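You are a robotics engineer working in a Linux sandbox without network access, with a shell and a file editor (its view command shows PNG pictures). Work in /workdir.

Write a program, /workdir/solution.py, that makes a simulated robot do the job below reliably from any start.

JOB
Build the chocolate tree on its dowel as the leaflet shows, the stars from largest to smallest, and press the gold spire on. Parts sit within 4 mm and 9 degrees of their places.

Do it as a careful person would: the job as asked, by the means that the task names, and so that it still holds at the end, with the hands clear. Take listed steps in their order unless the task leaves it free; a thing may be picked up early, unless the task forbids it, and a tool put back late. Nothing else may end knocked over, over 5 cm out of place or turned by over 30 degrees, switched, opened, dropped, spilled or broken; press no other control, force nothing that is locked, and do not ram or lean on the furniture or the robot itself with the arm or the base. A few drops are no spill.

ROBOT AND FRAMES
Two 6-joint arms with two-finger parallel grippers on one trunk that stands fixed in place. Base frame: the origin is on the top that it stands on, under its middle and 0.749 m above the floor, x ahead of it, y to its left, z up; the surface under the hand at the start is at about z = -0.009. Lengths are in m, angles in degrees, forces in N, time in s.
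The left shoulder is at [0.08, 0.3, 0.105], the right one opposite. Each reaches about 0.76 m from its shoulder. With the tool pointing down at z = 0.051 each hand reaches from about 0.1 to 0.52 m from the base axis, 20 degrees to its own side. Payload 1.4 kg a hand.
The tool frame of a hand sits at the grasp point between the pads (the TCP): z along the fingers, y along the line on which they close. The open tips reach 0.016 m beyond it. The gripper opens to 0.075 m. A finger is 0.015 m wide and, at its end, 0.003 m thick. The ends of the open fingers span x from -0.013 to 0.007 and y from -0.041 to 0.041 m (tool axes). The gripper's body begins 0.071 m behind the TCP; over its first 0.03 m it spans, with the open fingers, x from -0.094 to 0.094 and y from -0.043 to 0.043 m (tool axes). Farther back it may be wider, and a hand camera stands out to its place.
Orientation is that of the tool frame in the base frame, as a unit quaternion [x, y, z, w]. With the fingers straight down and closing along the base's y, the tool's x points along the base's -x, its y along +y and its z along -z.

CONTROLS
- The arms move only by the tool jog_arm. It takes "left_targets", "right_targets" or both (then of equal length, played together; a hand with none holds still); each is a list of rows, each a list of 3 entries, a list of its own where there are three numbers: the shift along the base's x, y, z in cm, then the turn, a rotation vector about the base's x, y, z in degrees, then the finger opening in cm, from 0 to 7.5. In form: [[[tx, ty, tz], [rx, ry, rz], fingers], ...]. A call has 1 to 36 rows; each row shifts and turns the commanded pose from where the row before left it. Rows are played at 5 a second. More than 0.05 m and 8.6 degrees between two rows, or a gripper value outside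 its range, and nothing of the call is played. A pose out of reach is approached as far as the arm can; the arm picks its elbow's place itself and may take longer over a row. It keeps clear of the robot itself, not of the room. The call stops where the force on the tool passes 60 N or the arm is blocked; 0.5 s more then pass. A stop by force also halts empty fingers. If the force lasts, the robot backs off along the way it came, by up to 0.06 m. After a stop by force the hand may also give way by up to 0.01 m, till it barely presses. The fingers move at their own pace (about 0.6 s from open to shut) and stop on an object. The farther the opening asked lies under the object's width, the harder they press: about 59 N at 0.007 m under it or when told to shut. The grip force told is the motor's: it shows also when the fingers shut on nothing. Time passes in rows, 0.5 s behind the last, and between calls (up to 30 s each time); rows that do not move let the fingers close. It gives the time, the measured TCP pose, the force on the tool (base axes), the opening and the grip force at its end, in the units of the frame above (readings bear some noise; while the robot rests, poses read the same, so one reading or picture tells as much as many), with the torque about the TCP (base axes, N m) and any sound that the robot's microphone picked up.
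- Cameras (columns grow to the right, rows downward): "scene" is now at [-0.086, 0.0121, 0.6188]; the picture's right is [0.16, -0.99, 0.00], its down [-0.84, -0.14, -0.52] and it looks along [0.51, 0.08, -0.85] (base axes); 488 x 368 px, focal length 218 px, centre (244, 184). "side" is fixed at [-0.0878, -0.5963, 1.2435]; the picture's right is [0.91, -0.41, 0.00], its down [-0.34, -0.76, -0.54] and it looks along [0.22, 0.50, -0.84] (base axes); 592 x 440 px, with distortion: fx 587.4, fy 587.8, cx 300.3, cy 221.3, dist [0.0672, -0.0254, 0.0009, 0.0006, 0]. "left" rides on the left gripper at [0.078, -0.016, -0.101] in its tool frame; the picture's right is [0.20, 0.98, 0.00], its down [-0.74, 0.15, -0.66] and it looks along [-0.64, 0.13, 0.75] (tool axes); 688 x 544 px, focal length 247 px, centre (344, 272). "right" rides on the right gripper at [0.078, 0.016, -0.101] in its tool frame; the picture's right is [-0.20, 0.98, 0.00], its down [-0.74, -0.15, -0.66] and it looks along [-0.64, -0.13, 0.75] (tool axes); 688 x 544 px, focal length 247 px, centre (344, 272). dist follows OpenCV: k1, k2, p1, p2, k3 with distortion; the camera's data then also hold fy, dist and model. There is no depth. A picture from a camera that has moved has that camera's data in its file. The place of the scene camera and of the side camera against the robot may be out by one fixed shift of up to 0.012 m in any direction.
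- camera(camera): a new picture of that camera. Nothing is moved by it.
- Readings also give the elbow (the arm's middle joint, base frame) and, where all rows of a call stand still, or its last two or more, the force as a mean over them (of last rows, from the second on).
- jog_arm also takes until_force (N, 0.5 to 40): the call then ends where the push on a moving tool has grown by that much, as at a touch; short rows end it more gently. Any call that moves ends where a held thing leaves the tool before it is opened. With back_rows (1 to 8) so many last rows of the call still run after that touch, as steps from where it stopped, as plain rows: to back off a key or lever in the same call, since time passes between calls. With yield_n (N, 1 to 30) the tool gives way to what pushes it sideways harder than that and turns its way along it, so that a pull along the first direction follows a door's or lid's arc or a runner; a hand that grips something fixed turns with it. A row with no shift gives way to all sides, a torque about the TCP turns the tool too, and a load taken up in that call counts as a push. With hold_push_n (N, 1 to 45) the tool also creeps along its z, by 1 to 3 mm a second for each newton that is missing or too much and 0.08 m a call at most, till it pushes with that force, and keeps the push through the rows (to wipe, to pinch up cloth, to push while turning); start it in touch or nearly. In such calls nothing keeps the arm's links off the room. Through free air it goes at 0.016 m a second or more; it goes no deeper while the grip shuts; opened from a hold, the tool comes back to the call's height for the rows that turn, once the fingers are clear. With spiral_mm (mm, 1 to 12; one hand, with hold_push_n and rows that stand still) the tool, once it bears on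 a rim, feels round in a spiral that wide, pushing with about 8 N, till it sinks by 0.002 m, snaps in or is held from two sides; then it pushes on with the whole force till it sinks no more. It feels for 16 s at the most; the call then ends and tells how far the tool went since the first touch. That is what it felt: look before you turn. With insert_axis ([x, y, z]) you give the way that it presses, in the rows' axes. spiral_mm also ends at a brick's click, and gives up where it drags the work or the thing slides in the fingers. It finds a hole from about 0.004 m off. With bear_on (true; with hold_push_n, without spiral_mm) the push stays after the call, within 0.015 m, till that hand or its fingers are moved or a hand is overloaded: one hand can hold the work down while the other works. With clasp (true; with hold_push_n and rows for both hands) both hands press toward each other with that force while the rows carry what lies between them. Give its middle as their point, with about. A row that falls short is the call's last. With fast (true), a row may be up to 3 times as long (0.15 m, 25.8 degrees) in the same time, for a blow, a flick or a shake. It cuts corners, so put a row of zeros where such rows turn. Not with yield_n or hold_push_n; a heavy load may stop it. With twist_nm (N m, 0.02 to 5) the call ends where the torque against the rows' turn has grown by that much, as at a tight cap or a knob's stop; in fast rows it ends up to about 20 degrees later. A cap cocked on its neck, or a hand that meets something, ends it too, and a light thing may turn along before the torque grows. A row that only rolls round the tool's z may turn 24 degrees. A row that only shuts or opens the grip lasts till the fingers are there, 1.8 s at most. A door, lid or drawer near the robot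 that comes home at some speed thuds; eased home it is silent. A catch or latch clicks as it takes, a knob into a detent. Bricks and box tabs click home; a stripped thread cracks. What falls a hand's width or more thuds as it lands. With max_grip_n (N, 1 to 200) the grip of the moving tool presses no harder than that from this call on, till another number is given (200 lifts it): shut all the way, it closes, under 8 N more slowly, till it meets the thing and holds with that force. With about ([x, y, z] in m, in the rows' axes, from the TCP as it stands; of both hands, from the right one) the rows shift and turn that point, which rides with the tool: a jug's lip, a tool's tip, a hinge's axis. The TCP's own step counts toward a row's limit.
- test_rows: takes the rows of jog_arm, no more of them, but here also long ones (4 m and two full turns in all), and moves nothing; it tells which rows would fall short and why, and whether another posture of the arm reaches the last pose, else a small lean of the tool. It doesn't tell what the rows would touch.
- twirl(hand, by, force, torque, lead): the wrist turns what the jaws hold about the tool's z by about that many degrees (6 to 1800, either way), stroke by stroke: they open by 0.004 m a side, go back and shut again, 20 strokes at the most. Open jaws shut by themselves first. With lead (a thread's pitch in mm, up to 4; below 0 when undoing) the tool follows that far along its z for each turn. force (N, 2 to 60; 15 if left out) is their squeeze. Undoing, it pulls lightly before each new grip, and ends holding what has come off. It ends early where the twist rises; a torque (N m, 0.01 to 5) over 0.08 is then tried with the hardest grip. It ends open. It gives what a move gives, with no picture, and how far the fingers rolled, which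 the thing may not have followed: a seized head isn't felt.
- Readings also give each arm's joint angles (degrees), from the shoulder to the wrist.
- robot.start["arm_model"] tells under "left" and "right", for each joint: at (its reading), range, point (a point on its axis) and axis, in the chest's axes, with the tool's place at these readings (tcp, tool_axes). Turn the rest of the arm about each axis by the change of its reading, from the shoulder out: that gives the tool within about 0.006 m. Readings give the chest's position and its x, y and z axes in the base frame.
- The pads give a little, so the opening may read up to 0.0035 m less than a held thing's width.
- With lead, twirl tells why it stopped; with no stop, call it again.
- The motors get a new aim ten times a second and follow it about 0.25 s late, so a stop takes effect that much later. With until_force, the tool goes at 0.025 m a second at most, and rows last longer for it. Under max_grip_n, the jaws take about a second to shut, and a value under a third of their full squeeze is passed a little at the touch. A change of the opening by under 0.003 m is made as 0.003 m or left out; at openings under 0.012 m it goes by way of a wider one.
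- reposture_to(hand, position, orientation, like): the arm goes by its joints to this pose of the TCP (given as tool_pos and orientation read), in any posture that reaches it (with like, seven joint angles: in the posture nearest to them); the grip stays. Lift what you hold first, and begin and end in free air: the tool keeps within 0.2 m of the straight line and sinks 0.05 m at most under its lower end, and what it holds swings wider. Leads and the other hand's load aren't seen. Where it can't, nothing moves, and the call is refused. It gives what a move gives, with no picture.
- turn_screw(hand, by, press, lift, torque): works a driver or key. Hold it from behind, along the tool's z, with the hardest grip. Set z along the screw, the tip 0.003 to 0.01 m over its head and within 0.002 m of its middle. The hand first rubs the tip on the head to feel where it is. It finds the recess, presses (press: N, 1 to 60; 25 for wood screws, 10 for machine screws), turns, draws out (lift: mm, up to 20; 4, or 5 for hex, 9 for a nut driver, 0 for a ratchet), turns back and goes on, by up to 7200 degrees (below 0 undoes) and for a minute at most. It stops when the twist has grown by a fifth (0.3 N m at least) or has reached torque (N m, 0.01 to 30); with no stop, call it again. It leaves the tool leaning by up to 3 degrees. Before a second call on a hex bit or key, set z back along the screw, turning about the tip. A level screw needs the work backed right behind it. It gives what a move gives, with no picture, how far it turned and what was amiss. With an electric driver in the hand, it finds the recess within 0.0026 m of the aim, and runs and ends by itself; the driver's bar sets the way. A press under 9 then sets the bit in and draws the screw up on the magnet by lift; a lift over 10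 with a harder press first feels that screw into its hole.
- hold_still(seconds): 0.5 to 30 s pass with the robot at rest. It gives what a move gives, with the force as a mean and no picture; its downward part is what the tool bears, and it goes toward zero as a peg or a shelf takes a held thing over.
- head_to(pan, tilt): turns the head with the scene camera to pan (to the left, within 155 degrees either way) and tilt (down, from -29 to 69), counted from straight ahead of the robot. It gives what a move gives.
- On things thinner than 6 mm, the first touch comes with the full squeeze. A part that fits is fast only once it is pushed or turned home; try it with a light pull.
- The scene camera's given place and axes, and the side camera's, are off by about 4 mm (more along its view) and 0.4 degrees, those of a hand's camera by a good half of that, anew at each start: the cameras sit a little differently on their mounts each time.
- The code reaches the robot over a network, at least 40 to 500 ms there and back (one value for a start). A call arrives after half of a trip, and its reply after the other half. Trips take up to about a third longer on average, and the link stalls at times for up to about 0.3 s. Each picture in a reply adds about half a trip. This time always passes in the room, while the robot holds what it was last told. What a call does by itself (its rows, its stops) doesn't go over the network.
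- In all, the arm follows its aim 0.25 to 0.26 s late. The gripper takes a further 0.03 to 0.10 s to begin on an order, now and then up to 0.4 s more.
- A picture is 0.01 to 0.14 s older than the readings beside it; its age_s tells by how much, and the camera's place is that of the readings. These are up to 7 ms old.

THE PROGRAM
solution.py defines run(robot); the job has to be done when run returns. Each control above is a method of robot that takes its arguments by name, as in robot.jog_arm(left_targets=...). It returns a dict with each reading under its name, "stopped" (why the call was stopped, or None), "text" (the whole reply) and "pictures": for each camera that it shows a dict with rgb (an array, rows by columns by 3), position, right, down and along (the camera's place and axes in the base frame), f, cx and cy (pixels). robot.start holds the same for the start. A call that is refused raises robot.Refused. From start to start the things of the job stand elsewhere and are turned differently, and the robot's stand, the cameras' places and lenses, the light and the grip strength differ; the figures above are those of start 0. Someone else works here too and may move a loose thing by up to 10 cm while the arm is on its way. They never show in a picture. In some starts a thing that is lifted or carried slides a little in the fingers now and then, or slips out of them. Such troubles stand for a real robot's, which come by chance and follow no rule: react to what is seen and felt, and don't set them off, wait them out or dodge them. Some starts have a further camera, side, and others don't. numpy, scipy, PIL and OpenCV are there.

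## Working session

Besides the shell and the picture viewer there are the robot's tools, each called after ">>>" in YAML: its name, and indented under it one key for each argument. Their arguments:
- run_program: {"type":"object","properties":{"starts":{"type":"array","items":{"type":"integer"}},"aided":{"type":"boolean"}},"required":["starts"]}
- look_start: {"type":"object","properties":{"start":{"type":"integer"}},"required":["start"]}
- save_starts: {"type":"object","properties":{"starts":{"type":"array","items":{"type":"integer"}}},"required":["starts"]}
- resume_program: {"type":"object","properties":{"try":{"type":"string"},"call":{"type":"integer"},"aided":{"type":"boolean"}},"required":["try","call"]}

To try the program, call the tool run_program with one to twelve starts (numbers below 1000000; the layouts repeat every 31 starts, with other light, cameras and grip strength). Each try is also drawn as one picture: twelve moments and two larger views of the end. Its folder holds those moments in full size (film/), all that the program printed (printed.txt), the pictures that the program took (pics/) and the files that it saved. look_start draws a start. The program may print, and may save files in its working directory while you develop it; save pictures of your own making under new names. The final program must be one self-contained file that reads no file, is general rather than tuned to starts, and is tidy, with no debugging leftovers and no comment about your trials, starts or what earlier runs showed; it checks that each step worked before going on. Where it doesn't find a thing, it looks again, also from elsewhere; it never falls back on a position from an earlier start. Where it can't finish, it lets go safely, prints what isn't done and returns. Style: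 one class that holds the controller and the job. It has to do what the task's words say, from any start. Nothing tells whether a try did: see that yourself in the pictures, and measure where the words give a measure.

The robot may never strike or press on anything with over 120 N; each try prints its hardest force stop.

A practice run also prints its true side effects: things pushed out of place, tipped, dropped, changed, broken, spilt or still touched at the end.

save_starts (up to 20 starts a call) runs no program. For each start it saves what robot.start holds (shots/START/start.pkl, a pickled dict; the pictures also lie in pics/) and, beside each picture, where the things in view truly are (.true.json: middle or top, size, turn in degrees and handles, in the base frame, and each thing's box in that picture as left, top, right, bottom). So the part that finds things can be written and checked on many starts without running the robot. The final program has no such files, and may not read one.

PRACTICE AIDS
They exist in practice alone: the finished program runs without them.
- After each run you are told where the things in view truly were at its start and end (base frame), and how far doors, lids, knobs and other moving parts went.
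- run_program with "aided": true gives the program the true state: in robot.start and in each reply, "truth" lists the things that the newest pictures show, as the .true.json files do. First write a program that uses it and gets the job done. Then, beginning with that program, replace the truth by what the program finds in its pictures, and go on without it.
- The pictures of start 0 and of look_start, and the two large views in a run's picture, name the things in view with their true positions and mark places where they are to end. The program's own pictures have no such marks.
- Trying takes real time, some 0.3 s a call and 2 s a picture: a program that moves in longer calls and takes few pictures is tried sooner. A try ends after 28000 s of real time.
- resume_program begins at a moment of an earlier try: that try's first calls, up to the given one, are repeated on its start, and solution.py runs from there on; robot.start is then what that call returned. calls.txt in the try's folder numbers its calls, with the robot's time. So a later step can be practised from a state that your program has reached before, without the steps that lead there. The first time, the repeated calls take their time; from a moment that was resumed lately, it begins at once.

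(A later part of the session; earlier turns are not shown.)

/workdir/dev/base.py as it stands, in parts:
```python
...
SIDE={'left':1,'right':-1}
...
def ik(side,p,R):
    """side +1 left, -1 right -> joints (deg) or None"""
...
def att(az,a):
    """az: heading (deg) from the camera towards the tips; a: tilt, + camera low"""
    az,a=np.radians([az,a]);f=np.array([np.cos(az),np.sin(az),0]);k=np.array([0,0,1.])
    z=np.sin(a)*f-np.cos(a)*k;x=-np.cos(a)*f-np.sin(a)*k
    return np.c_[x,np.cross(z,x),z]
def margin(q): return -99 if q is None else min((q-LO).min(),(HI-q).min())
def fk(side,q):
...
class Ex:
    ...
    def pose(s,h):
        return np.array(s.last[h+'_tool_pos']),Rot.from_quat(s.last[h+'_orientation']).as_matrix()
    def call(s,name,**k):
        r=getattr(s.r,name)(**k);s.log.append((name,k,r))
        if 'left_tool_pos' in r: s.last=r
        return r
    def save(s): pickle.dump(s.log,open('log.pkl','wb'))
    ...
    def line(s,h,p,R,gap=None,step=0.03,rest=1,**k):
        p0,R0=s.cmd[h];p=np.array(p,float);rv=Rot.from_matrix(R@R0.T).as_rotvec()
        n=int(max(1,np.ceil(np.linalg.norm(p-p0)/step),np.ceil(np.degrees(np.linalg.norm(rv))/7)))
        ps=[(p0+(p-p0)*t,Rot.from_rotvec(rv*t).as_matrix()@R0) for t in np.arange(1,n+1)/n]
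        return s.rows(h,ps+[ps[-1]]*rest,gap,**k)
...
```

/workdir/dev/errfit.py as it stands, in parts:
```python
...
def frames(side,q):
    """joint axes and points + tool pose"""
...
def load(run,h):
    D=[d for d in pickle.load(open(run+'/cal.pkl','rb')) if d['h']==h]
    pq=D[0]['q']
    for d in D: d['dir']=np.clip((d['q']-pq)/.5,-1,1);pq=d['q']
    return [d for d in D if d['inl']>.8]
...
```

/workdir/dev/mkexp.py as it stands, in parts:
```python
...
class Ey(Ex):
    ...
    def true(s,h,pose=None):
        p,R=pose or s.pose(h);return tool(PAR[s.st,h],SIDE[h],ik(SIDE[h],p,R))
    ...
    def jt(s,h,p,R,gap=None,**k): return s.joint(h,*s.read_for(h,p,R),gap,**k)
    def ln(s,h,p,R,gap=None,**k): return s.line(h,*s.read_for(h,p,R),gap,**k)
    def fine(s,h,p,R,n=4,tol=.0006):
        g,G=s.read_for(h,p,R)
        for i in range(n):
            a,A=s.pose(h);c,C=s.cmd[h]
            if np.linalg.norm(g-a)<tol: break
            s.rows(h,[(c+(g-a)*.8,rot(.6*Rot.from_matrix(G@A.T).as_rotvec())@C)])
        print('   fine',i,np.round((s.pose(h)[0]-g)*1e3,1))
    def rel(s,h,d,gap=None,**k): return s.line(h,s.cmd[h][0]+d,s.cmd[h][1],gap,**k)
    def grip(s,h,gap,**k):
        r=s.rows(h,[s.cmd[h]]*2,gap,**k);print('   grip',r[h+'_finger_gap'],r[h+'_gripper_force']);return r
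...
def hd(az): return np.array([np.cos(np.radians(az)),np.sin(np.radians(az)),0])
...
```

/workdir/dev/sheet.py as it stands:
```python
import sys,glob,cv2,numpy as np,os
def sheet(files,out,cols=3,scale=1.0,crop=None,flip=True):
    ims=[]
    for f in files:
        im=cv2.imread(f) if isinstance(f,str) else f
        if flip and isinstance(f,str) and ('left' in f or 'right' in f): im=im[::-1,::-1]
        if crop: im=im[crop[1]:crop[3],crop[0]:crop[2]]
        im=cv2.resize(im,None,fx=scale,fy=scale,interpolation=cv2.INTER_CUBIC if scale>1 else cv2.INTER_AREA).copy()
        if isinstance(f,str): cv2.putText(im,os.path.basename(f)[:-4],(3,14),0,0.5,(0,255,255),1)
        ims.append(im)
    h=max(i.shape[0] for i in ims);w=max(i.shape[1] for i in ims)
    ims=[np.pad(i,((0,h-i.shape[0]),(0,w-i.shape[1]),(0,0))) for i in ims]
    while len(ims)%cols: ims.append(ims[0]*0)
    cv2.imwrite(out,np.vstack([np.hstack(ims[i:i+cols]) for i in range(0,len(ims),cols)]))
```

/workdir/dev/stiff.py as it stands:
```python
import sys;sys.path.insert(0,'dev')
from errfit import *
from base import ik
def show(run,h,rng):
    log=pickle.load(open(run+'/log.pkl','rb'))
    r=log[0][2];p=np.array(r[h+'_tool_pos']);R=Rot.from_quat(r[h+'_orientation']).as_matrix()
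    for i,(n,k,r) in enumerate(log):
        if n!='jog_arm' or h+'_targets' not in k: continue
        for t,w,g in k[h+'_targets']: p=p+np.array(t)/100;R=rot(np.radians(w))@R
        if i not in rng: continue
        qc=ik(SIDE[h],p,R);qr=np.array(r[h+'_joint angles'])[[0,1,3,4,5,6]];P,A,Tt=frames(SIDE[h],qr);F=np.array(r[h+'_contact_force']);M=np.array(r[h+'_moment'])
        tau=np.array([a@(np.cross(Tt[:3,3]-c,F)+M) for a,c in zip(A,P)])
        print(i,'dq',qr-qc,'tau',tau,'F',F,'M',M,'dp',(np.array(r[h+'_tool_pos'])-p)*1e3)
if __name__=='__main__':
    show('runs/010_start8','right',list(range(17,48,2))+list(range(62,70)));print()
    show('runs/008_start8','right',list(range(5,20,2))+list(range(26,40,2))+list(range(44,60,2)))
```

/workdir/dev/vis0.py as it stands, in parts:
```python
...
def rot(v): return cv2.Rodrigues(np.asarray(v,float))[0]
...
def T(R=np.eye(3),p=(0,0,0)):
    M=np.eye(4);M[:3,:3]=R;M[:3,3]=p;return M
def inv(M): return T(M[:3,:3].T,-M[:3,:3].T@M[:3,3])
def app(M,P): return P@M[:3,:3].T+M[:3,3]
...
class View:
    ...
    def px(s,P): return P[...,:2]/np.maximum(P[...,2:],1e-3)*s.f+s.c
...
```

View /workdir/v/a.png

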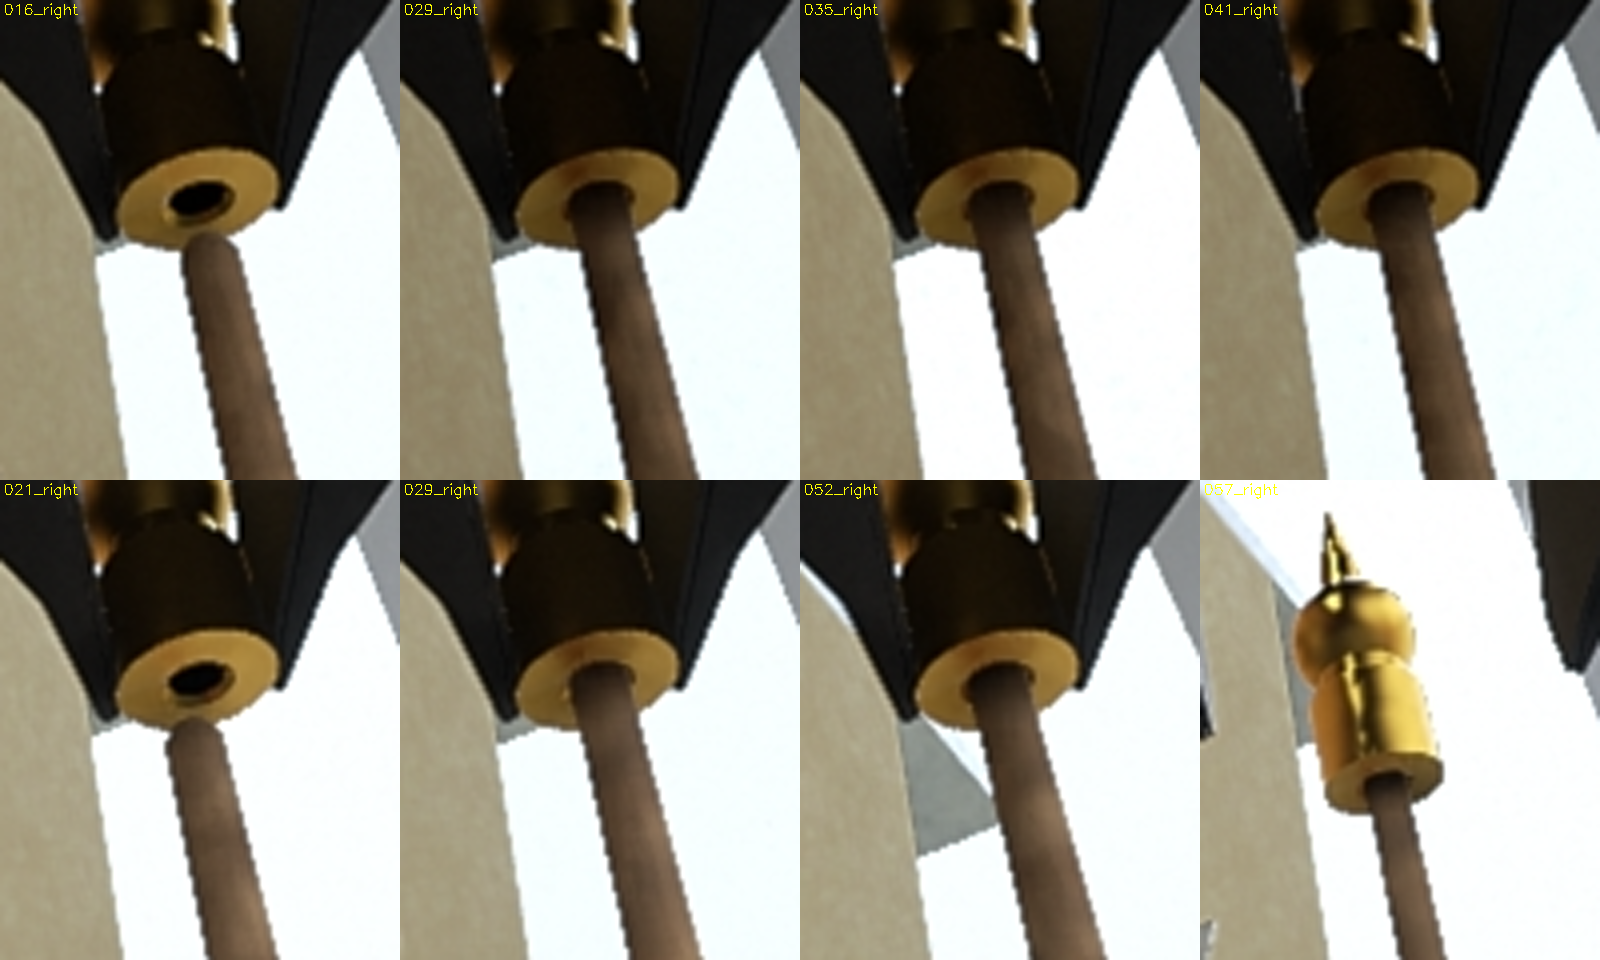

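```bash
cd /workdir; sed -n 12,22p runs/011_start8/calls.txt; cat > dev/e5.py <<'EOF'
KJ=np.array([370,370,400,17,17,17.])
def sp(e,h): return [(t['centre'],t['tilt']) for t in e.call('camera',camera=h)['truth'] if 'spire' in t['name'] or 'foot' in t['name']]
def press(e,h,forces,tag):
    sd=SIDE[h];q0=ik(sd,*e.pose(h));P,A,Tt=frames(sd,q0);tau=np.array([a@np.cross(Tt[:3,3]-c,-Z) for a,c in zip(A,P)]);p0,R0=e.pose(h)
    for F in forces:
        r=e.line(h,*fk(sd,q0+np.degrees(tau*F/KJ)));p,R=e.pose(h)
        print(tag,F,'dp',np.round((p-p0)*1e3,1),'dR',np.round(np.degrees(Rot.from_matrix(R@R0.T).as_rotvec()),1),r[h+'_contact_force'],[l for l in r['text'].split('\n') if 'heard' in l],sp(e,h) if F%8==0 else '')
        if r['stopped']: break
def run(robot):
    e=Ey(robot,'8');h='right';z0=-0.001;e.gap[h]=0
    try:
        print(sp(e,h));r=e.grip(h,3.5);print([l for l in r['text'].split('\n') if 'heard' in l],sp(e,h));e.call('hold_still',seconds=2);print(sp(e,h))
        e.grip(h,5);e.rel(h,-hd(20)*.05);s=sp(e,h);print(s);c=np.array(s[-1][0])
        R=att(20,40);P=c+Z*(-.034+.022)-hd(20)*.004;e.jt(h,P-hd(20)*.05,R);e.ln(h,P,R);e.fine(h,P,R);e.grip(h,0,max_grip_n=60);print(sp(e,h))
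        press(e,h,[4,8,12,16,20,24,28,32,36,40,48,24,8,0,-4,-8,-12,-16,-24,0],'a40')
        e.grip(h,5);e.rel(h,-hd(20)*.05);print(sp(e,h))
        e.jt(h,[.36,-.3,.25],att(0,45))
        for a,z in((45,.028),(50,.03),(55,.04),(70,.07),(85,.11)):
            R=att(55,a);P=np.array([.37,-.14,z0+z]);e.jt(h,P+Z*.05,R);e.ln(h,P,R);o=[]
            for i in range(22):
                r=e.rel(h,-Z*.002,rest=0);o.append('%.1f/%.0f'%((e.true(h)[2,3]-z0)*1e3,r[h+'_contact_force'][2]))
                if r[h+'_contact_force'][2]>12 or 'reach' in r['text']: break
            print(a,*o[-5:],r[h+'_contact_force'],r[h+'_moment']);e.rel(h,Z*.06)
    finally: e.save()
EOF
python3 dev/mkexp.py dev/e5.py
```

```text
12 22.4 s jog_arm
13 22.7 s camera
14 23.8 s jog_arm
15 24.8 s jog_arm
16 25.8 s jog_arm
17 26.7 s jog_arm
18 27.7 s jog_arm
19 28.7 s jog_arm
20 29.8 s jog_arm
21 31.0 s jog_arm
22 32.2 s jog_arm
```

>>> resume_program:
  try: "011_start8"
  call: 19
  aided: true

```text
start 8: the program ran to its end; ended at 156 s after 109 calls; force stops 0; side effects: none; picture: runs/012_start8/film.png
truly, at the start (base frame, m): marble tree foot middle [0.493, -0.149, 0.102], turned -22.0 degrees; chocolate trunk middle [0.212, 0.097, 0.012], turned -54.0 degrees; chocolate star middle [0.399, -0.431, 0.005], turned -133.0 degrees; white chocolate ring middle [0.259, 0.174, 0.006], turned 57.0 degrees; chocolate star middle [0.373, 0.047, 0.005], turned -101.0 degrees; white chocolate ring middle [0.374, 0.197, 0.006], turned 178.0 degrees; chocolate star middle [0.252, 0.392, 0.005], turned 38.0 degrees; white chocolate ring middle [0.248, -0.436, 0.006], turned 70.0 degrees; chocolate star middle [0.184, -0.084, 0.005], turned 85.0 degrees; white chocolate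 ring middle [0.29, -0.081, 0.006], turned -101.0 degrees; chocolate star middle [0.454, 0.277, 0.005], turned 65.0 degrees; white chocolate ring middle [0.483, 0.366, 0.006], turned 83.0 degrees; chocolate star middle [0.078, -0.129, 0.005], turned 34.0 degrees; gold spire middle [0.274, -0.295, 0.012], turned 178.0 degrees; chocolate tree leaflet middle [0.645, 0.195, 0.132], turned -93.0 degrees
truly, at the end (base frame, m): marble tree foot middle [0.501, -0.147, 0.102], turned -23.0 degrees; chocolate trunk middle [0.212, 0.097, 0.012], turned -54.0 degrees; chocolate star middle [0.399, -0.431, 0.005], turned -133.0 degrees; white chocolate ring middle [0.259, 0.174, 0.006], turned 57.0 degrees; chocolate star middle [0.373, 0.047, 0.005], turned -101.0 degrees; white chocolate ring middle [0.374, 0.197, 0.006], turned 178.0 degrees; chocolate star middle [0.252, 0.392, 0.005], turned 38.0 degrees; white chocolate ring middle [0.248, -0.436, 0.006], turned 70.0 degrees; chocolate star middle [0.184, -0.084, 0.005], turned 85.0 degrees; white chocolate ring middle [0.29, -0.081, 0.006], turned -101.0 degrees; chocolate star middle [0.454, 0.277, 0.005], turned 65.0 degrees; white chocolate ring middle [0.483, 0.366, 0.006], turned 83.0 degrees; chocolate star middle [0.078, -0.129, 0.005], turned 34.0 degrees; gold spire middle [0.501, -0.147, 0.227], turned -158.0 degrees; chocolate tree leaflet middle [0.645, 0.195, 0.132], turned -93.0 degrees
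0.5 -2.4] dR [-0.1 -0.   0.1] [-4.3, -1.0, 3.1] [] [([0.494, -0.15, 0.102], 0), ([0.494, -0.15, 0.227], 1)]
a40 12 dp [-0.9 -0.2 -3.4] dR [-0.   0.2  0. ] [0.2, 0.6, 13.0] [] 
a40 16 dp [-1.9  0.4 -5. ] dR [-0.2  0.6 -0. ] [-4.4, -1.5, 12.3] [] [([0.494, -0.15, 0.102], 0), ([0.494, -0.15, 0.227], 1)]
a40 20 dp [-2.4  0.1 -6. ] dR [-0.3  0.8  0.1] [-0.7, 0.3, 17.5] [] 
a40 24 dp [-3.  -1.3 -8. ] dR [-0.5  1.4  0. ] [-3.7, 0.0, 17.4] [] [([0.494, -0.15, 0.102], 0), ([0.494, -0.15, 0.226], 1)]
a40 28 dp [ -3.6  -0.5 -10. ] dR [-0.5  1.5  0.2] [0.7, 0.3, 21.1] [] 
a40 32 dp [ -3.3  -0.9 -13. ] dR [-0.6  1.9  0.1] [-2.2, 1.1, 18.2] [] [([0.494, -0.15, 0.102], 0), ([0.494, -0.15, 0.226], 0)]
a40 36 dp [ -3.4  -0.5 -14.3] dR [-0.7  2.1  0.1] [3.6, 1.8, 24.3] [] 
a40 40 dp [ -3.6  -0.7 -15.4] dR [-0.8  2.3  0.1] [-2.2, -1.1, 23.4] [] [([0.494, -0.15, 0.102], 0), ([0.494, -0.15, 0.226], 0)]
a40 48 dp [ -4.4  -0.4 -16.8] dR [-0.9  2.8  0.2] [3.4, 1.4, 32.3] [] [([0.494, -0.15, 0.102], 0), ([0.494, -0.15, 0.226], 1)]
a40 24 dp [-3.3 -0.3 -7.4] dR [-0.5  1.   0.1] [-2.3, -0.3, 17.1] [] [([0.494, -0.15, 0.102], 0), ([0.494, -0.15, 0.226], 0)]
a40 8 dp [-0.4  0.  -2.2] dR [-0.2  0.3 -0. ] [-4.6, -0.2, 3.0] [] [([0.494, -0.15, 0.102], 0), ([0.494, -0.15, 0.227], 1)]
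a40 0 dp [-0.2  0.4  0.1] dR [-0.2 -0.  -0.1] [-3.6, -1.4, -0.3] [] [([0.494, -0.15, 0.102], 0), ([0.494, -0.15, 0.227], 1)]
a40 -4 dp [0.4 0.1 1.5] dR [ 0.  -0.5 -0.1] [3.3, 1.9, 1.8] [] 
a40 -8 dp [ 1.2 -0.1  2.6] dR [ 0.2 -1.  -0.1] [5.7, 3.3, 0.1] [] [([0.494, -0.149, 0.102], 0), ([0.495, -0.149, 0.228], 0)]
a40 -12 dp [12.9  5.3 17.4] dR [ 1.8 -5.1 -0.3] [-0.1, 0.6, -2.8] [] 
a40 -16 dp [21.1  6.6 27.8] dR [ 2.8 -7.8 -0.3] [3.0, 2.5, 1.9] [] [([0.501, -0.147, 0.102], 0), ([0.514, -0.143, 0.253], 7)]
a40 -24 dp [30.3 10.3 45.6] dR [  4.2 -12.1  -0.3] [4.6, 1.0, 3.5] [] [([0.501, -0.147, 0.102], 0), ([0.524, -0.14, 0.27], 12)]
a40 0 dp [5.1 3.5 6.5] dR [ 1.  -2.5 -0. ] [3.0, 1.2, 7.2] [] [([0.501, -0.147, 0.102], 0), ([0.5, -0.148, 0.234], 3)]
   grip 0.0502 0.0
[([0.501, -0.147, 0.102], 0), ([0.501, -0.147, 0.227], 0)]
45 20.1/2 18.1/2 16.1/2 15.3/6 15.0/13 [-3.6, -5.4, 13.2] [0.0, 0.35, 0.17]
50 20.0/3 17.9/3 15.8/2 14.9/8 14.1/18 [-11.1, -7.4, 17.8] [-0.4, -0.11, -0.29]
55 24.8/2 23.1/2 21.0/3 19.8/11 18.8/25 [-3.4, -1.9, 24.7] [-2.93, 2.74, 0.07]
70 64.8/4 62.7/3 60.5/3 58.5/10 58.8/18 [-6.4, -5.2, 18.5] [-2.19, 2.01, 0.25]
85 96.1/4 94.1/3 92.9/5 93.7/8 94.0/13 [-5.0, -4.4, 13.4] [-1.64, 1.55, -0.01]
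```

```bash
cd /workdir; head -12 runs/012_start8/printed.txt; python3 -c "
import pickle
l=pickle.load(open('runs/012_start8/log.pkl','rb'))
print([t for t in l[1][2]['truth'] if 'spire' in t['name'] or 'foot' in t['name']])"
```

```text
[([0.493, -0.149, 0.102], 0), ([0.494, -0.148, 0.238], 2)]
   grip 0.0348 0.2
[] [([0.493, -0.149, 0.102], 0), ([0.493, -0.149, 0.227], 0)]
[([0.493, -0.149, 0.102], 0), ([0.493, -0.149, 0.227], 0)]
   grip 0.0499 0.2
[([0.493, -0.149, 0.102], 0), ([0.493, -0.149, 0.227], 0)]
   fine 3 [ 0.1 -0.2  0.2]
   grip 0.0223 56.3
[([0.494, -0.15, 0.102], 0), ([0.494, -0.15, 0.227], 1)]
a40 4 dp [-0.2 -0.1 -1.7] dR [-0.1 -0.2  0.1] [-3.5, -0.8, 4.3] [] 
a40 8 dp [-0.8  0.5 -2.4] dR [-0.1 -0.   0.1] [-4.3, -1.0, 3.1] [] [([0.494, -0.15, 0.102], 0), ([0.494, -0.15, 0.227], 1)]
a40 12 dp [-0.9 -0.2 -3.4] dR [-0.   0.2  0. ] [0.2, 0.6, 13.0] [] 
[{'name': 'marble tree foot', 'centre': [0.493, -0.149, 0.102], 'size': [0.15, 0.15, 0.206], 'yaw': -21.0, 'tilt': 0, 'foot_top_z': [-0.001, 0.205]}, {'name': 'gold spire', 'centre': [0.494, -0.148, 0.238], 'size': [0.027, 0.027, 0.068], 'yaw': -160.0, 'tilt': 2, 'foot_top_z': [0.204, 0.273]}]
```

```bash
cd /workdir; sed -n 24,40p runs/012_start8/calls.txt | tr '\n' ';'; python3 - <<'EOF'
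s=open('dev/e5.py').read()
s=s[:s.index("        print(sp(e,h));r=e.grip")]+'''        def txt(r): return r[h+'_contact_force'],r[h+'_tool_pos'],[l for l in r['text'].split('\\n') if not l.startswith(('left','right_','right joi','chest','head','clock'))]
        print(sp(e,h));home=e.pose(h)
        press(e,h,[24,48,56,64,72,80,40,0],'a40')
        e.line(h,*home)
        still=[[[0,0,0],[0,0,0],0]]*15
        for k in (dict(hold_push_n=40,insert_axis=[0,0,-1]),dict(hold_push_n=40,insert_axis=[0,0,-1],spiral_mm=2)):
            try:
                r=e.call('jog_arm',right_targets=still,**k);print(k,txt(r),sp(e,h));e.cmd[h]=e.pose(h);e.line(h,*home)
            except robot.Refused as x: print(x)
        for i in range(4): r=e.rel(h,Z*.003);print(txt(r),sp(e,h))
    finally: e.save()
'''
open('dev/e6.py','w').write(s)
EOF
python3 dev/mkexp.py dev/e6.py; python3 -c "
import pickle
l=pickle.load(open('runs/012_start8/log.pkl','rb'))
print([(i+19,n,r.get('right_finger_gap')) for i,(n,k,r) in enumerate(l[:20])])"
```

```text
24 33.9 s camera;25 35.4 s jog_arm;26 36.8 s jog_arm;27 37.0 s camera;28 43.8 s jog_arm;29 45.1 s jog_arm;30 46.1 s jog_arm;31 47.1 s jog_arm;32 48.0 s jog_arm;33 49.4 s jog_arm;34 49.7 s camera;35 51.0 s jog_arm;36 52.2 s jog_arm;37 52.4 s camera;38 53.7 s jog_arm;39 54.9 s jog_arm;40 55.2 s camera;[(19, 'start', 0.0209), (20, 'camera', None), (21, 'jog_arm', 0.0348), (22, 'camera', None), (23, 'hold_still', 0.0348), (24, 'camera', None), (25, 'jog_arm', 0.0499), (26, 'jog_arm', 0.0499), (27, 'camera', None), (28, 'jog_arm', 0.0499), (29, 'jog_arm', 0.0499), (30, 'jog_arm', 0.0499), (31, 'jog_arm', 0.0499), (32, 'jog_arm', 0.0499), (33, 'jog_arm', 0.0223), (34, 'camera', None), (35, 'jog_arm', 0.0223), (36, 'jog_arm', 0.0223), (37, 'camera', None), (38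, 'jog_arm', 0.0223)]
```

>>> resume_program:
  try: "012_start8"
  call: 33
  aided: true

```text
start 8: the program ran to its end; ended at 88 s after 22 calls; force stops 0; side effects: tr spire is still touched; picture: runs/013_start8/film.png
truly, at the start (base frame, m): marble tree foot middle [0.493, -0.149, 0.102], turned -22.0 degrees; chocolate trunk middle [0.212, 0.097, 0.012], turned -54.0 degrees; chocolate star middle [0.399, -0.431, 0.005], turned -133.0 degrees; white chocolate ring middle [0.259, 0.174, 0.006], turned 57.0 degrees; chocolate star middle [0.373, 0.047, 0.005], turned -101.0 degrees; white chocolate ring middle [0.374, 0.197, 0.006], turned 178.0 degrees; chocolate star middle [0.252, 0.392, 0.005], turned 38.0 degrees; white chocolate ring middle [0.248, -0.436, 0.006], turned 70.0 degrees; chocolate star middle [0.184, -0.084, 0.005], turned 85.0 degrees; white chocolate ring middle [0.29, -0.081, 0.006], turned -101.0 degrees; chocolate star middle [0.454, 0.277, 0.005], turned 65.0 degrees; white chocolate ring middle [0.483, 0.366, 0.006], turned 83.0 degrees; chocolate star middle [0.078, -0.129, 0.005], turned 34.0 degrees; gold spire middle [0.274, -0.295, 0.012], turned 178.0 degrees; chocolate tree leaflet middle [0.645, 0.195, 0.132], turned -93.0 degrees
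truly, at the end (base frame, m): marble tree foot middle [0.492, -0.157, 0.102], turned -25.0 degrees; chocolate trunk middle [0.212, 0.097, 0.012], turned -54.0 degrees; chocolate star middle [0.399, -0.431, 0.005], turned -133.0 degrees; white chocolate ring middle [0.259, 0.174, 0.006], turned 57.0 degrees; chocolate star middle [0.373, 0.047, 0.005], turned -101.0 degrees; white chocolate ring middle [0.374, 0.197, 0.006], turned 178.0 degrees; chocolate star middle [0.252, 0.392, 0.005], turned 38.0 degrees; white chocolate ring middle [0.248, -0.436, 0.006], turned 70.0 degrees; chocolate star middle [0.184, -0.084, 0.005], turned 85.0 degrees; white chocolate ring middle [0.29, -0.081, 0.006], turned -101.0 degrees; chocolate star middle [0.454, 0.277, 0.005], turned 65.0 degrees; white chocolate ring middle [0.483, 0.366, 0.006], turned 83.0 degrees; chocolate star middle [0.078, -0.129, 0.005], turned 34.0 degrees; gold spire middle [0.492, -0.157, 0.225], turned -159.0 degrees; chocolate tree leaflet middle [0.645, 0.195, 0.132], turned -93.0 degrees
[([0.494, -0.15, 0.102], 0), ([0.494, -0.15, 0.227], 1)]
a40 24 dp [-3.6 -0.1 -7.8] dR [-0.5  1.6  0. ] [-1.0, -0.1, 17.5] [] [([0.493, -0.15, 0.102], 0), ([0.494, -0.15, 0.226], 1)]
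a40 48 dp [ -4.8  -0.6 -16.9] dR [-1.   2.9 -0. ] [6.5, 2.4, 35.6] [] [([0.493, -0.15, 0.102], 0), ([0.494, -0.15, 0.226], 1)]
STOPPED stopped in row 2 (right hand): the arm was blocked; the commanded pose is now the measured one , 0.0002], [0.0, 1.0, 0.0], [-0.0002, 0.0, 1.0]]
head pan, tilt: [-5.6, 56.3]
heard: snap
stops so far: 1
stopped in row 2 (right hand): the arm was blocked; the commanded pose is now the measured one
a40 56 dp [ 8.6  4.4 -3.9] dR [ 0.3 -1.   0. ] [-4.7, -2.3, 5.6] ['heard: snap'] [([0.503, -0.146, 0.102], 0), ([0.503, -0.146, 0.225], 0)]
{'hold_push_n': 40, 'insert_axis': [0, 0, -1]} ([-5.6, -1.3, 31.0], [0.5339, -0.1311, 0.2053], ['stops so far: 1']) [([0.541, -0.133, 0.102], 0), ([0.541, -0.133, 0.225], 0)]
STOPPED stopped in row 4 (right hand): the arm was blocked; the commanded pose is now the measured one : [[1.0, 0.0, 0.0001], [0.0, 1.0, 0.0], [-0.0001, 0.0, 1.0]]
head pan, tilt: [-5.6, 56.3]
stops so far: 2
stopped in row 4 (right hand): the arm was blocked; the commanded pose is now the measured one
{'hold_push_n': 40, 'insert_axis': [0, 0, -1], 'spiral_mm': 2} ([2.5, 3.9, 10.9], [0.5244, -0.139, 0.2205], ['the right tool went since the first touch: [0.0, -0.0012, -0.0005]', 'stops so far: 2']) [([0.53, -0.138, 0.102], 0), ([0.53, -0.138, 0.225], 0)]
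([-1.0, -0.9, 2.0], [0.4937, -0.1506, 0.2194], ['stops so far: 2']) [([0.502, -0.153, 0.102], 0), ([0.502, -0.153, 0.225], 0)]
([-0.7, -1.2, 1.1], [0.4911, -0.1518, 0.2197], ['stops so far: 2']) [([0.499, -0.154, 0.102], 0), ([0.499, -0.154, 0.225], 0)]
([-0.7, -1.1, -0.2], [0.4879, -0.1525, 0.2202], ['stops so far: 2']) [([0.495, -0.155, 0.102], 0), ([0.495, -0.155, 0.225], 0)]
([-2.5, -2.1, -0.1], [0.4853, -0.1537, 0.2208], ['stops so far: 2']) [([0.492, -0.157, 0.102], 0), ([0.492, -0.157, 0.225], 0)]
```

```bash
cd /workdir; cat runs/013_start8/printed.txt
```

```text
[([0.494, -0.15, 0.102], 0), ([0.494, -0.15, 0.227], 1)]
a40 24 dp [-3.6 -0.1 -7.8] dR [-0.5  1.6  0. ] [-1.0, -0.1, 17.5] [] [([0.493, -0.15, 0.102], 0), ([0.494, -0.15, 0.226], 1)]
a40 48 dp [ -4.8  -0.6 -16.9] dR [-1.   2.9 -0. ] [6.5, 2.4, 35.6] [] [([0.493, -0.15, 0.102], 0), ([0.494, -0.15, 0.226], 1)]
STOPPED stopped in row 2 (right hand): the arm was blocked; the commanded pose is now the measured one , 0.0002], [0.0, 1.0, 0.0], [-0.0002, 0.0, 1.0]]
head pan, tilt: [-5.6, 56.3]
heard: snap
stops so far: 1
stopped in row 2 (right hand): the arm was blocked; the commanded pose is now the measured one
a40 56 dp [ 8.6  4.4 -3.9] dR [ 0.3 -1.   0. ] [-4.7, -2.3, 5.6] ['heard: snap'] [([0.503, -0.146, 0.102], 0), ([0.503, -0.146, 0.225], 0)]
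{'hold_push_n': 40, 'insert_axis': [0, 0, -1]} ([-5.6, -1.3, 31.0], [0.5339, -0.1311, 0.2053], ['stops so far: 1']) [([0.541, -0.133, 0.102], 0), ([0.541, -0.133, 0.225], 0)]
STOPPED stopped in row 4 (right hand): the arm was blocked; the commanded pose is now the measured one : [[1.0, 0.0, 0.0001], [0.0, 1.0, 0.0], [-0.0001, 0.0, 1.0]]
head pan, tilt: [-5.6, 56.3]
stops so far: 2
stopped in row 4 (right hand): the arm was blocked; the commanded pose is now the measured one
{'hold_push_n': 40, 'insert_axis': [0, 0, -1], 'spiral_mm': 2} ([2.5, 3.9, 10.9], [0.5244, -0.139, 0.2205], ['the right tool went since the first touch: [0.0, -0.0012, -0.0005]', 'stops so far: 2']) [([0.53, -0.138, 0.102], 0), ([0.53, -0.138, 0.225], 0)]
([-1.0, -0.9, 2.0], [0.4937, -0.1506, 0.2194], ['stops so far: 2']) [([0.502, -0.153, 0.102], 0), ([0.502, -0.153, 0.225], 0)]
([-0.7, -1.2, 1.1], [0.4911, -0.1518, 0.2197], ['stops so far: 2']) [([0.499, -0.154, 0.102], 0), ([0.499, -0.154, 0.225], 0)]
([-0.7, -1.1, -0.2], [0.4879, -0.1525, 0.2202], ['stops so far: 2']) [([0.495, -0.155, 0.102], 0), ([0.495, -0.155, 0.225], 0)]
([-2.5, -2.1, -0.1], [0.4853, -0.1537, 0.2208], ['stops so far: 2']) [([0.492, -0.157, 0.102], 0), ([0.492, -0.157, 0.225], 0)]
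```

```bash
cd /workdir; python3 - <<'EOF'
import sys;sys.path.insert(0,'dev')
from stiff import *
show('runs/011_start8','right',range(30,39));show('runs/013_start8','right',range(0,7))
from base import att,margin,fk
KJ=np.array([370,370,400,17,17,17.])
for r in (.2,.23,.26,.3,.35,.4,.43,.46,.5,.55):
  for z in (.215,.235):
    best=[]
    for az in range(-120,121,5):
        for a in range(-60,70,3):
            p=np.array([.06+r,.3,z]);q=ik(1,p,att(az,a))
            if margin(q)<2: continue
            P,A,Tt=frames(1,q);tau=np.array([x@np.cross(p-c,[0,0,-45]) for x,c in zip(A,P)]);dq=np.degrees(tau/KJ);p2,R2=fk(1,q+dq)
            best.append((np.linalg.norm(p2-p)*1e3,az,a,*dq,margin(q+dq)))
    best.sort();print(r,z,np.array(best[0]),np.array([b for b in best if abs(b[1])<20][:1]))
EOF
```

```text
30 dq [ -0.07  -0.64  -0.96 -13.76   0.32   0.03] tau [ 0.1  -5.43 -5.25 -2.8   0.03 -0.  ] F [-2.6 -0.7 11.9] M [-0.01 -0.06  0.  ] dp [19.11  5.75 68.17]
31 dq [  0.03  -0.67  -0.89 -15.49   0.12  -0.16] tau [-0.03 -6.21 -7.39 -3.73  0.03 -0.06] F [ 2.   0.5 15. ] M [-0.05 -0.06  0.06] dp [22.13  7.87 74.27]
32 dq [  0.03  -0.81  -1.03 -16.62   0.12  -0.15] tau [ 0.11 -5.39 -6.54 -3.37  0.05 -0.06] F [ 2.1  1.  12.8] M [-0.02 -0.21  0.01] dp [25.08  9.58 80.34]
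33 dq [  0.03  -0.64  -1.36 -17.44   0.12  -0.14] tau [-0.28 -6.63 -7.12 -3.74 -0.06 -0.07] F [-0.2 -0.9 15. ] M [ 0.01 -0.19  0.07] dp [29.35 10.66 84.59]
35 dq [ -0.07  -0.77  -1.5  -18.87   0.02  -0.13] tau [ 0.15 -7.79 -7.78 -4.16  0.04 -0.05] F [-2.7 -0.6 17.1] M [-0.01 -0.23 -0.01] dp [33.44 11.43 91.39]
36 dq [ -0.07  -1.    -1.43 -20.6    0.02  -0.22] tau [-0.3  -7.7  -9.71 -4.87 -0.16 -0.07] F [ 4.6  1.1 19. ] M [-0.04 -0.11 -0.07] dp [36.95 12.97 98.74]
37 dq [ -0.07  -1.23  -1.47 -26.73   0.02  -0.51] tau [ 0.42 -0.7  -0.39 -0.26  0.19  0.03] F [-1.6  0.3  1.2] M [ 0.   -0.02  0.05] dp [ 44.26  15.29 124.54]
2 dq [ 0.19 -1.19 -0.91 -9.75  0.16  0.14] tau [ 0.13 -7.76 -6.42 -2.09  0.05 -0.01] F [-1.  -0.1 17.5] M [ 0.02 -0.1   0.02] dp [35.64 13.64 31.58]
4 dq [  0.09  -2.21  -1.4  -20.41   0.     0.19] tau [ -0.02 -14.67 -14.14  -5.82  -0.07   0.  ] F [ 6.5  2.4 35.6] M [-0.08 -0.09 -0.05] dp [78.53 28.59 49.31]
6 dq [  0.19  -2.74  -2.83 -27.07   0.32   0.11] tau [-0.27 -3.07 -1.38  0.32 -0.05  0.01] F [-4.7 -2.3  5.6] M [0.05 0.04 0.  ] dp [107.2   38.94  68.32]
0.2 0.215 [ 17.38 -25.    15.     0.     1.25   1.61   2.73  -0.03   0.    -0.54] [[ 18.01 -15.    15.     0.     1.25   1.62   2.89  -0.02  -0.     0.15]]
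0.2 0.235 [ 30.26 -25.    21.     0.     1.25   1.69   6.12  -1.23   0.    -4.03] [[ 32.14 -15.    21.     0.     1.25   1.71   6.57  -0.75  -0.    -3.17]]
0.23 0.215 [ 13.15 -10.    12.     0.     1.46   1.56   1.04   0.21  -0.     1.11] [[ 13.15 -10.    12.     0.     1.46   1.56   1.04   0.21  -0.     1.11]]
0.23 0.235 [ 24.41 -20.    18.     0.     1.46   1.65   4.62  -0.49   0.    -2.51] [[ 24.93 -15.    18.     0.     1.46   1.66   4.75  -0.37   0.    -2.15]]
0.26 0.215 [ 14.46 -20.    12.     0.     1.67   1.56   1.     0.42  -0.     1.08] [[ 14.5  -15.    12.     0.     1.67   1.56   1.02   0.32  -0.     1.36]]
0.26 0.235 [ 24.47 -25.    18.     0.     1.67   1.65   4.45  -0.61  -0.    -2.11] [[ 25.64 -15.    18.     0.     1.67   1.67   4.75  -0.37  -0.    -1.25]]
0.3 0.215 [16.63 -5.   12.    0.    1.95  1.56  1.05  0.11  0.    1.  ] [[16.63 -5.   12.    0.    1.95  1.56  1.05  0.11  0.    1.  ]]
0.3 0.235 [ 25.6  -25.    18.     0.     1.95   1.65   4.46  -0.6   -0.    -2.23] [[ 26.72 -15.    18.     0.     1.95   1.67   4.75  -0.37  -0.    -1.29]]
0.35 0.215 [ 23.55 -15.    15.     0.     2.3    1.61   2.89  -0.02   0.    -0.55] [[ 23.55 -15.    15.     0.     2.3    1.61   2.89  -0.02   0.    -0.55]]
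0.35 0.235 [ 32.75 -30.    21.     0.     2.3    1.69   5.89  -1.4    0.    -3.43] [[ 35.59 -15.    21.     0.     2.3    1.73   6.6   -0.72  -0.    -1.37]]
0.4 0.215 [ 35.96 -30.    21.     0.     2.65   1.7    5.9   -1.39   0.    -2.96] [[ 38.75 -15.    21.     0.     2.65   1.74   6.6   -0.71  -0.    -0.51]]
0.4 0.235 [ 38.97 -65.    54.     0.     2.55   1.74   5.19 -15.86  -0.    -1.45] [[ 44.62 -15.    24.     0.     2.65   1.77   8.42  -1.06   0.    -3.51]]
0.43 0.215 [ 38.97 -65.    48.     0.     2.79   1.75   5.79 -13.54  -0.    -2.53] [[ 47.26 -15.    24.     0.     2.86   1.79   8.42  -1.06   0.    -1.76]]
0.43 0.235 [ 39.56 -65.    57.     0.     2.75   1.75   5.74 -16.72   0.    -1.86] [[ 53.25 -15.    27.     0.     2.86   1.81  10.22  -1.39   0.    -4.61]]
0.46 0.215 [ 38.57 115.   -39.     0.     2.92   1.74   3.98 -20.76   0.    -1.71] [[ 55.78 -15.    27.     0.     3.07   1.81  10.22  -1.39  -0.    -4.39]]
0.46 0.235 [  38.9  -120.    -39.      0.      2.92    1.83    6.69   20.2    -0.     -2.7 ] [[ 61.74 -15.    30.     0.     3.06   1.82  11.99  -1.71   0.    -7.36]]
0.5 0.215 [ 37.16 115.   -48.     0.     3.18   1.75   4.54 -22.79  -0.    -1.76] [[ 72.74 -15.    33.     0.     3.34   1.9   13.73  -2.    -0.    -6.04]]
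0.5 0.235 [ 36.18 120.   -60.     0.     3.15   1.97   8.31 -23.48  -0.     6.29] [[ 78.37 -15.    36.     0.     3.34   1.88  15.42  -2.28  -0.   -10.03]]
0.55 0.215 [ 32.18 120.   -60.     0.     3.52   2.01   9.67 -22.9   -0.     3.41] [[102.05 -10.    42.     0.     3.69   2.17  19.11  -1.81  -0.     0.79]]
0.55 0.235 [ 30.66 120.   -60.     0.     3.52   1.97   9.67 -22.9   -0.     3.41] [[108.38 -10.    45.     0.     3.69   2.21  20.7   -1.92   0.     0.2 ]]
```

```bash
cd /workdir; cat > dev/fing.py <<'EOF'
import sys;sys.path.insert(0,'dev')
from vis0 import *
from sheet import sheet
import pickle
PAR=pickle.load(open('dev/params.pkl','rb'))
def pics(run,h):
    log=pickle.load(open(run+'/log.pkl','rb'));last=log[0][2]
    for n,k,r in log:
        if 'left_tool_pos' in r: last=r
        if h in r.get('pictures',{}):
            v=View(r['pictures'][h]);tool=T(Rot.from_quat(last[h+'_orientation']).as_matrix(),last[h+'_tool_pos'])
            yield v,inv(tool)@v.pose,last[h+'_finger_gap']
if __name__=='__main__':
  ims=[]
  for run,st,h,idx in (('runs/008_start8','8','right',(5,7,8)),('runs/007_start4','4','left',(9,)),('runs/007_start4','4','right',(9,)),('runs/007_start11','11','left',(9,))):
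    L=list(pics(run,h))
    for i in idx:
        v,m,gap=L[i];p=PAR[st,h];C=inv(m@T(rot(p['crot']),p['cpos']));z=4
        im=cv2.resize(((v.rgb/255.)**.6*255).astype('u1')[:,:,::-1],None,fx=z,fy=z,interpolation=cv2.INTER_CUBIC)
        for s in(1,-1):
            P=np.array([(6.5,-42),(6.5,11),(-7,14),(-23,-1.5),(-36,-20),(-50,-42)])*1e-3
            Q=np.c_[P[:,0],s*(gap/2+(.011-P[:,1])*.05),P[:,1]]
            for u in (v.px(app(C,Q))+.5)*z-.5: cv2.circle(im,tuple(int(x) for x in u),2,(0,0,255),-1)
        ims.append(im[220*z:380*z,230*z:460*z][::-1,::-1].copy())
  sheet(ims,'v/a.png',2,.9)
EOF
python3 dev/fing.py
```

```text
(no output)
```

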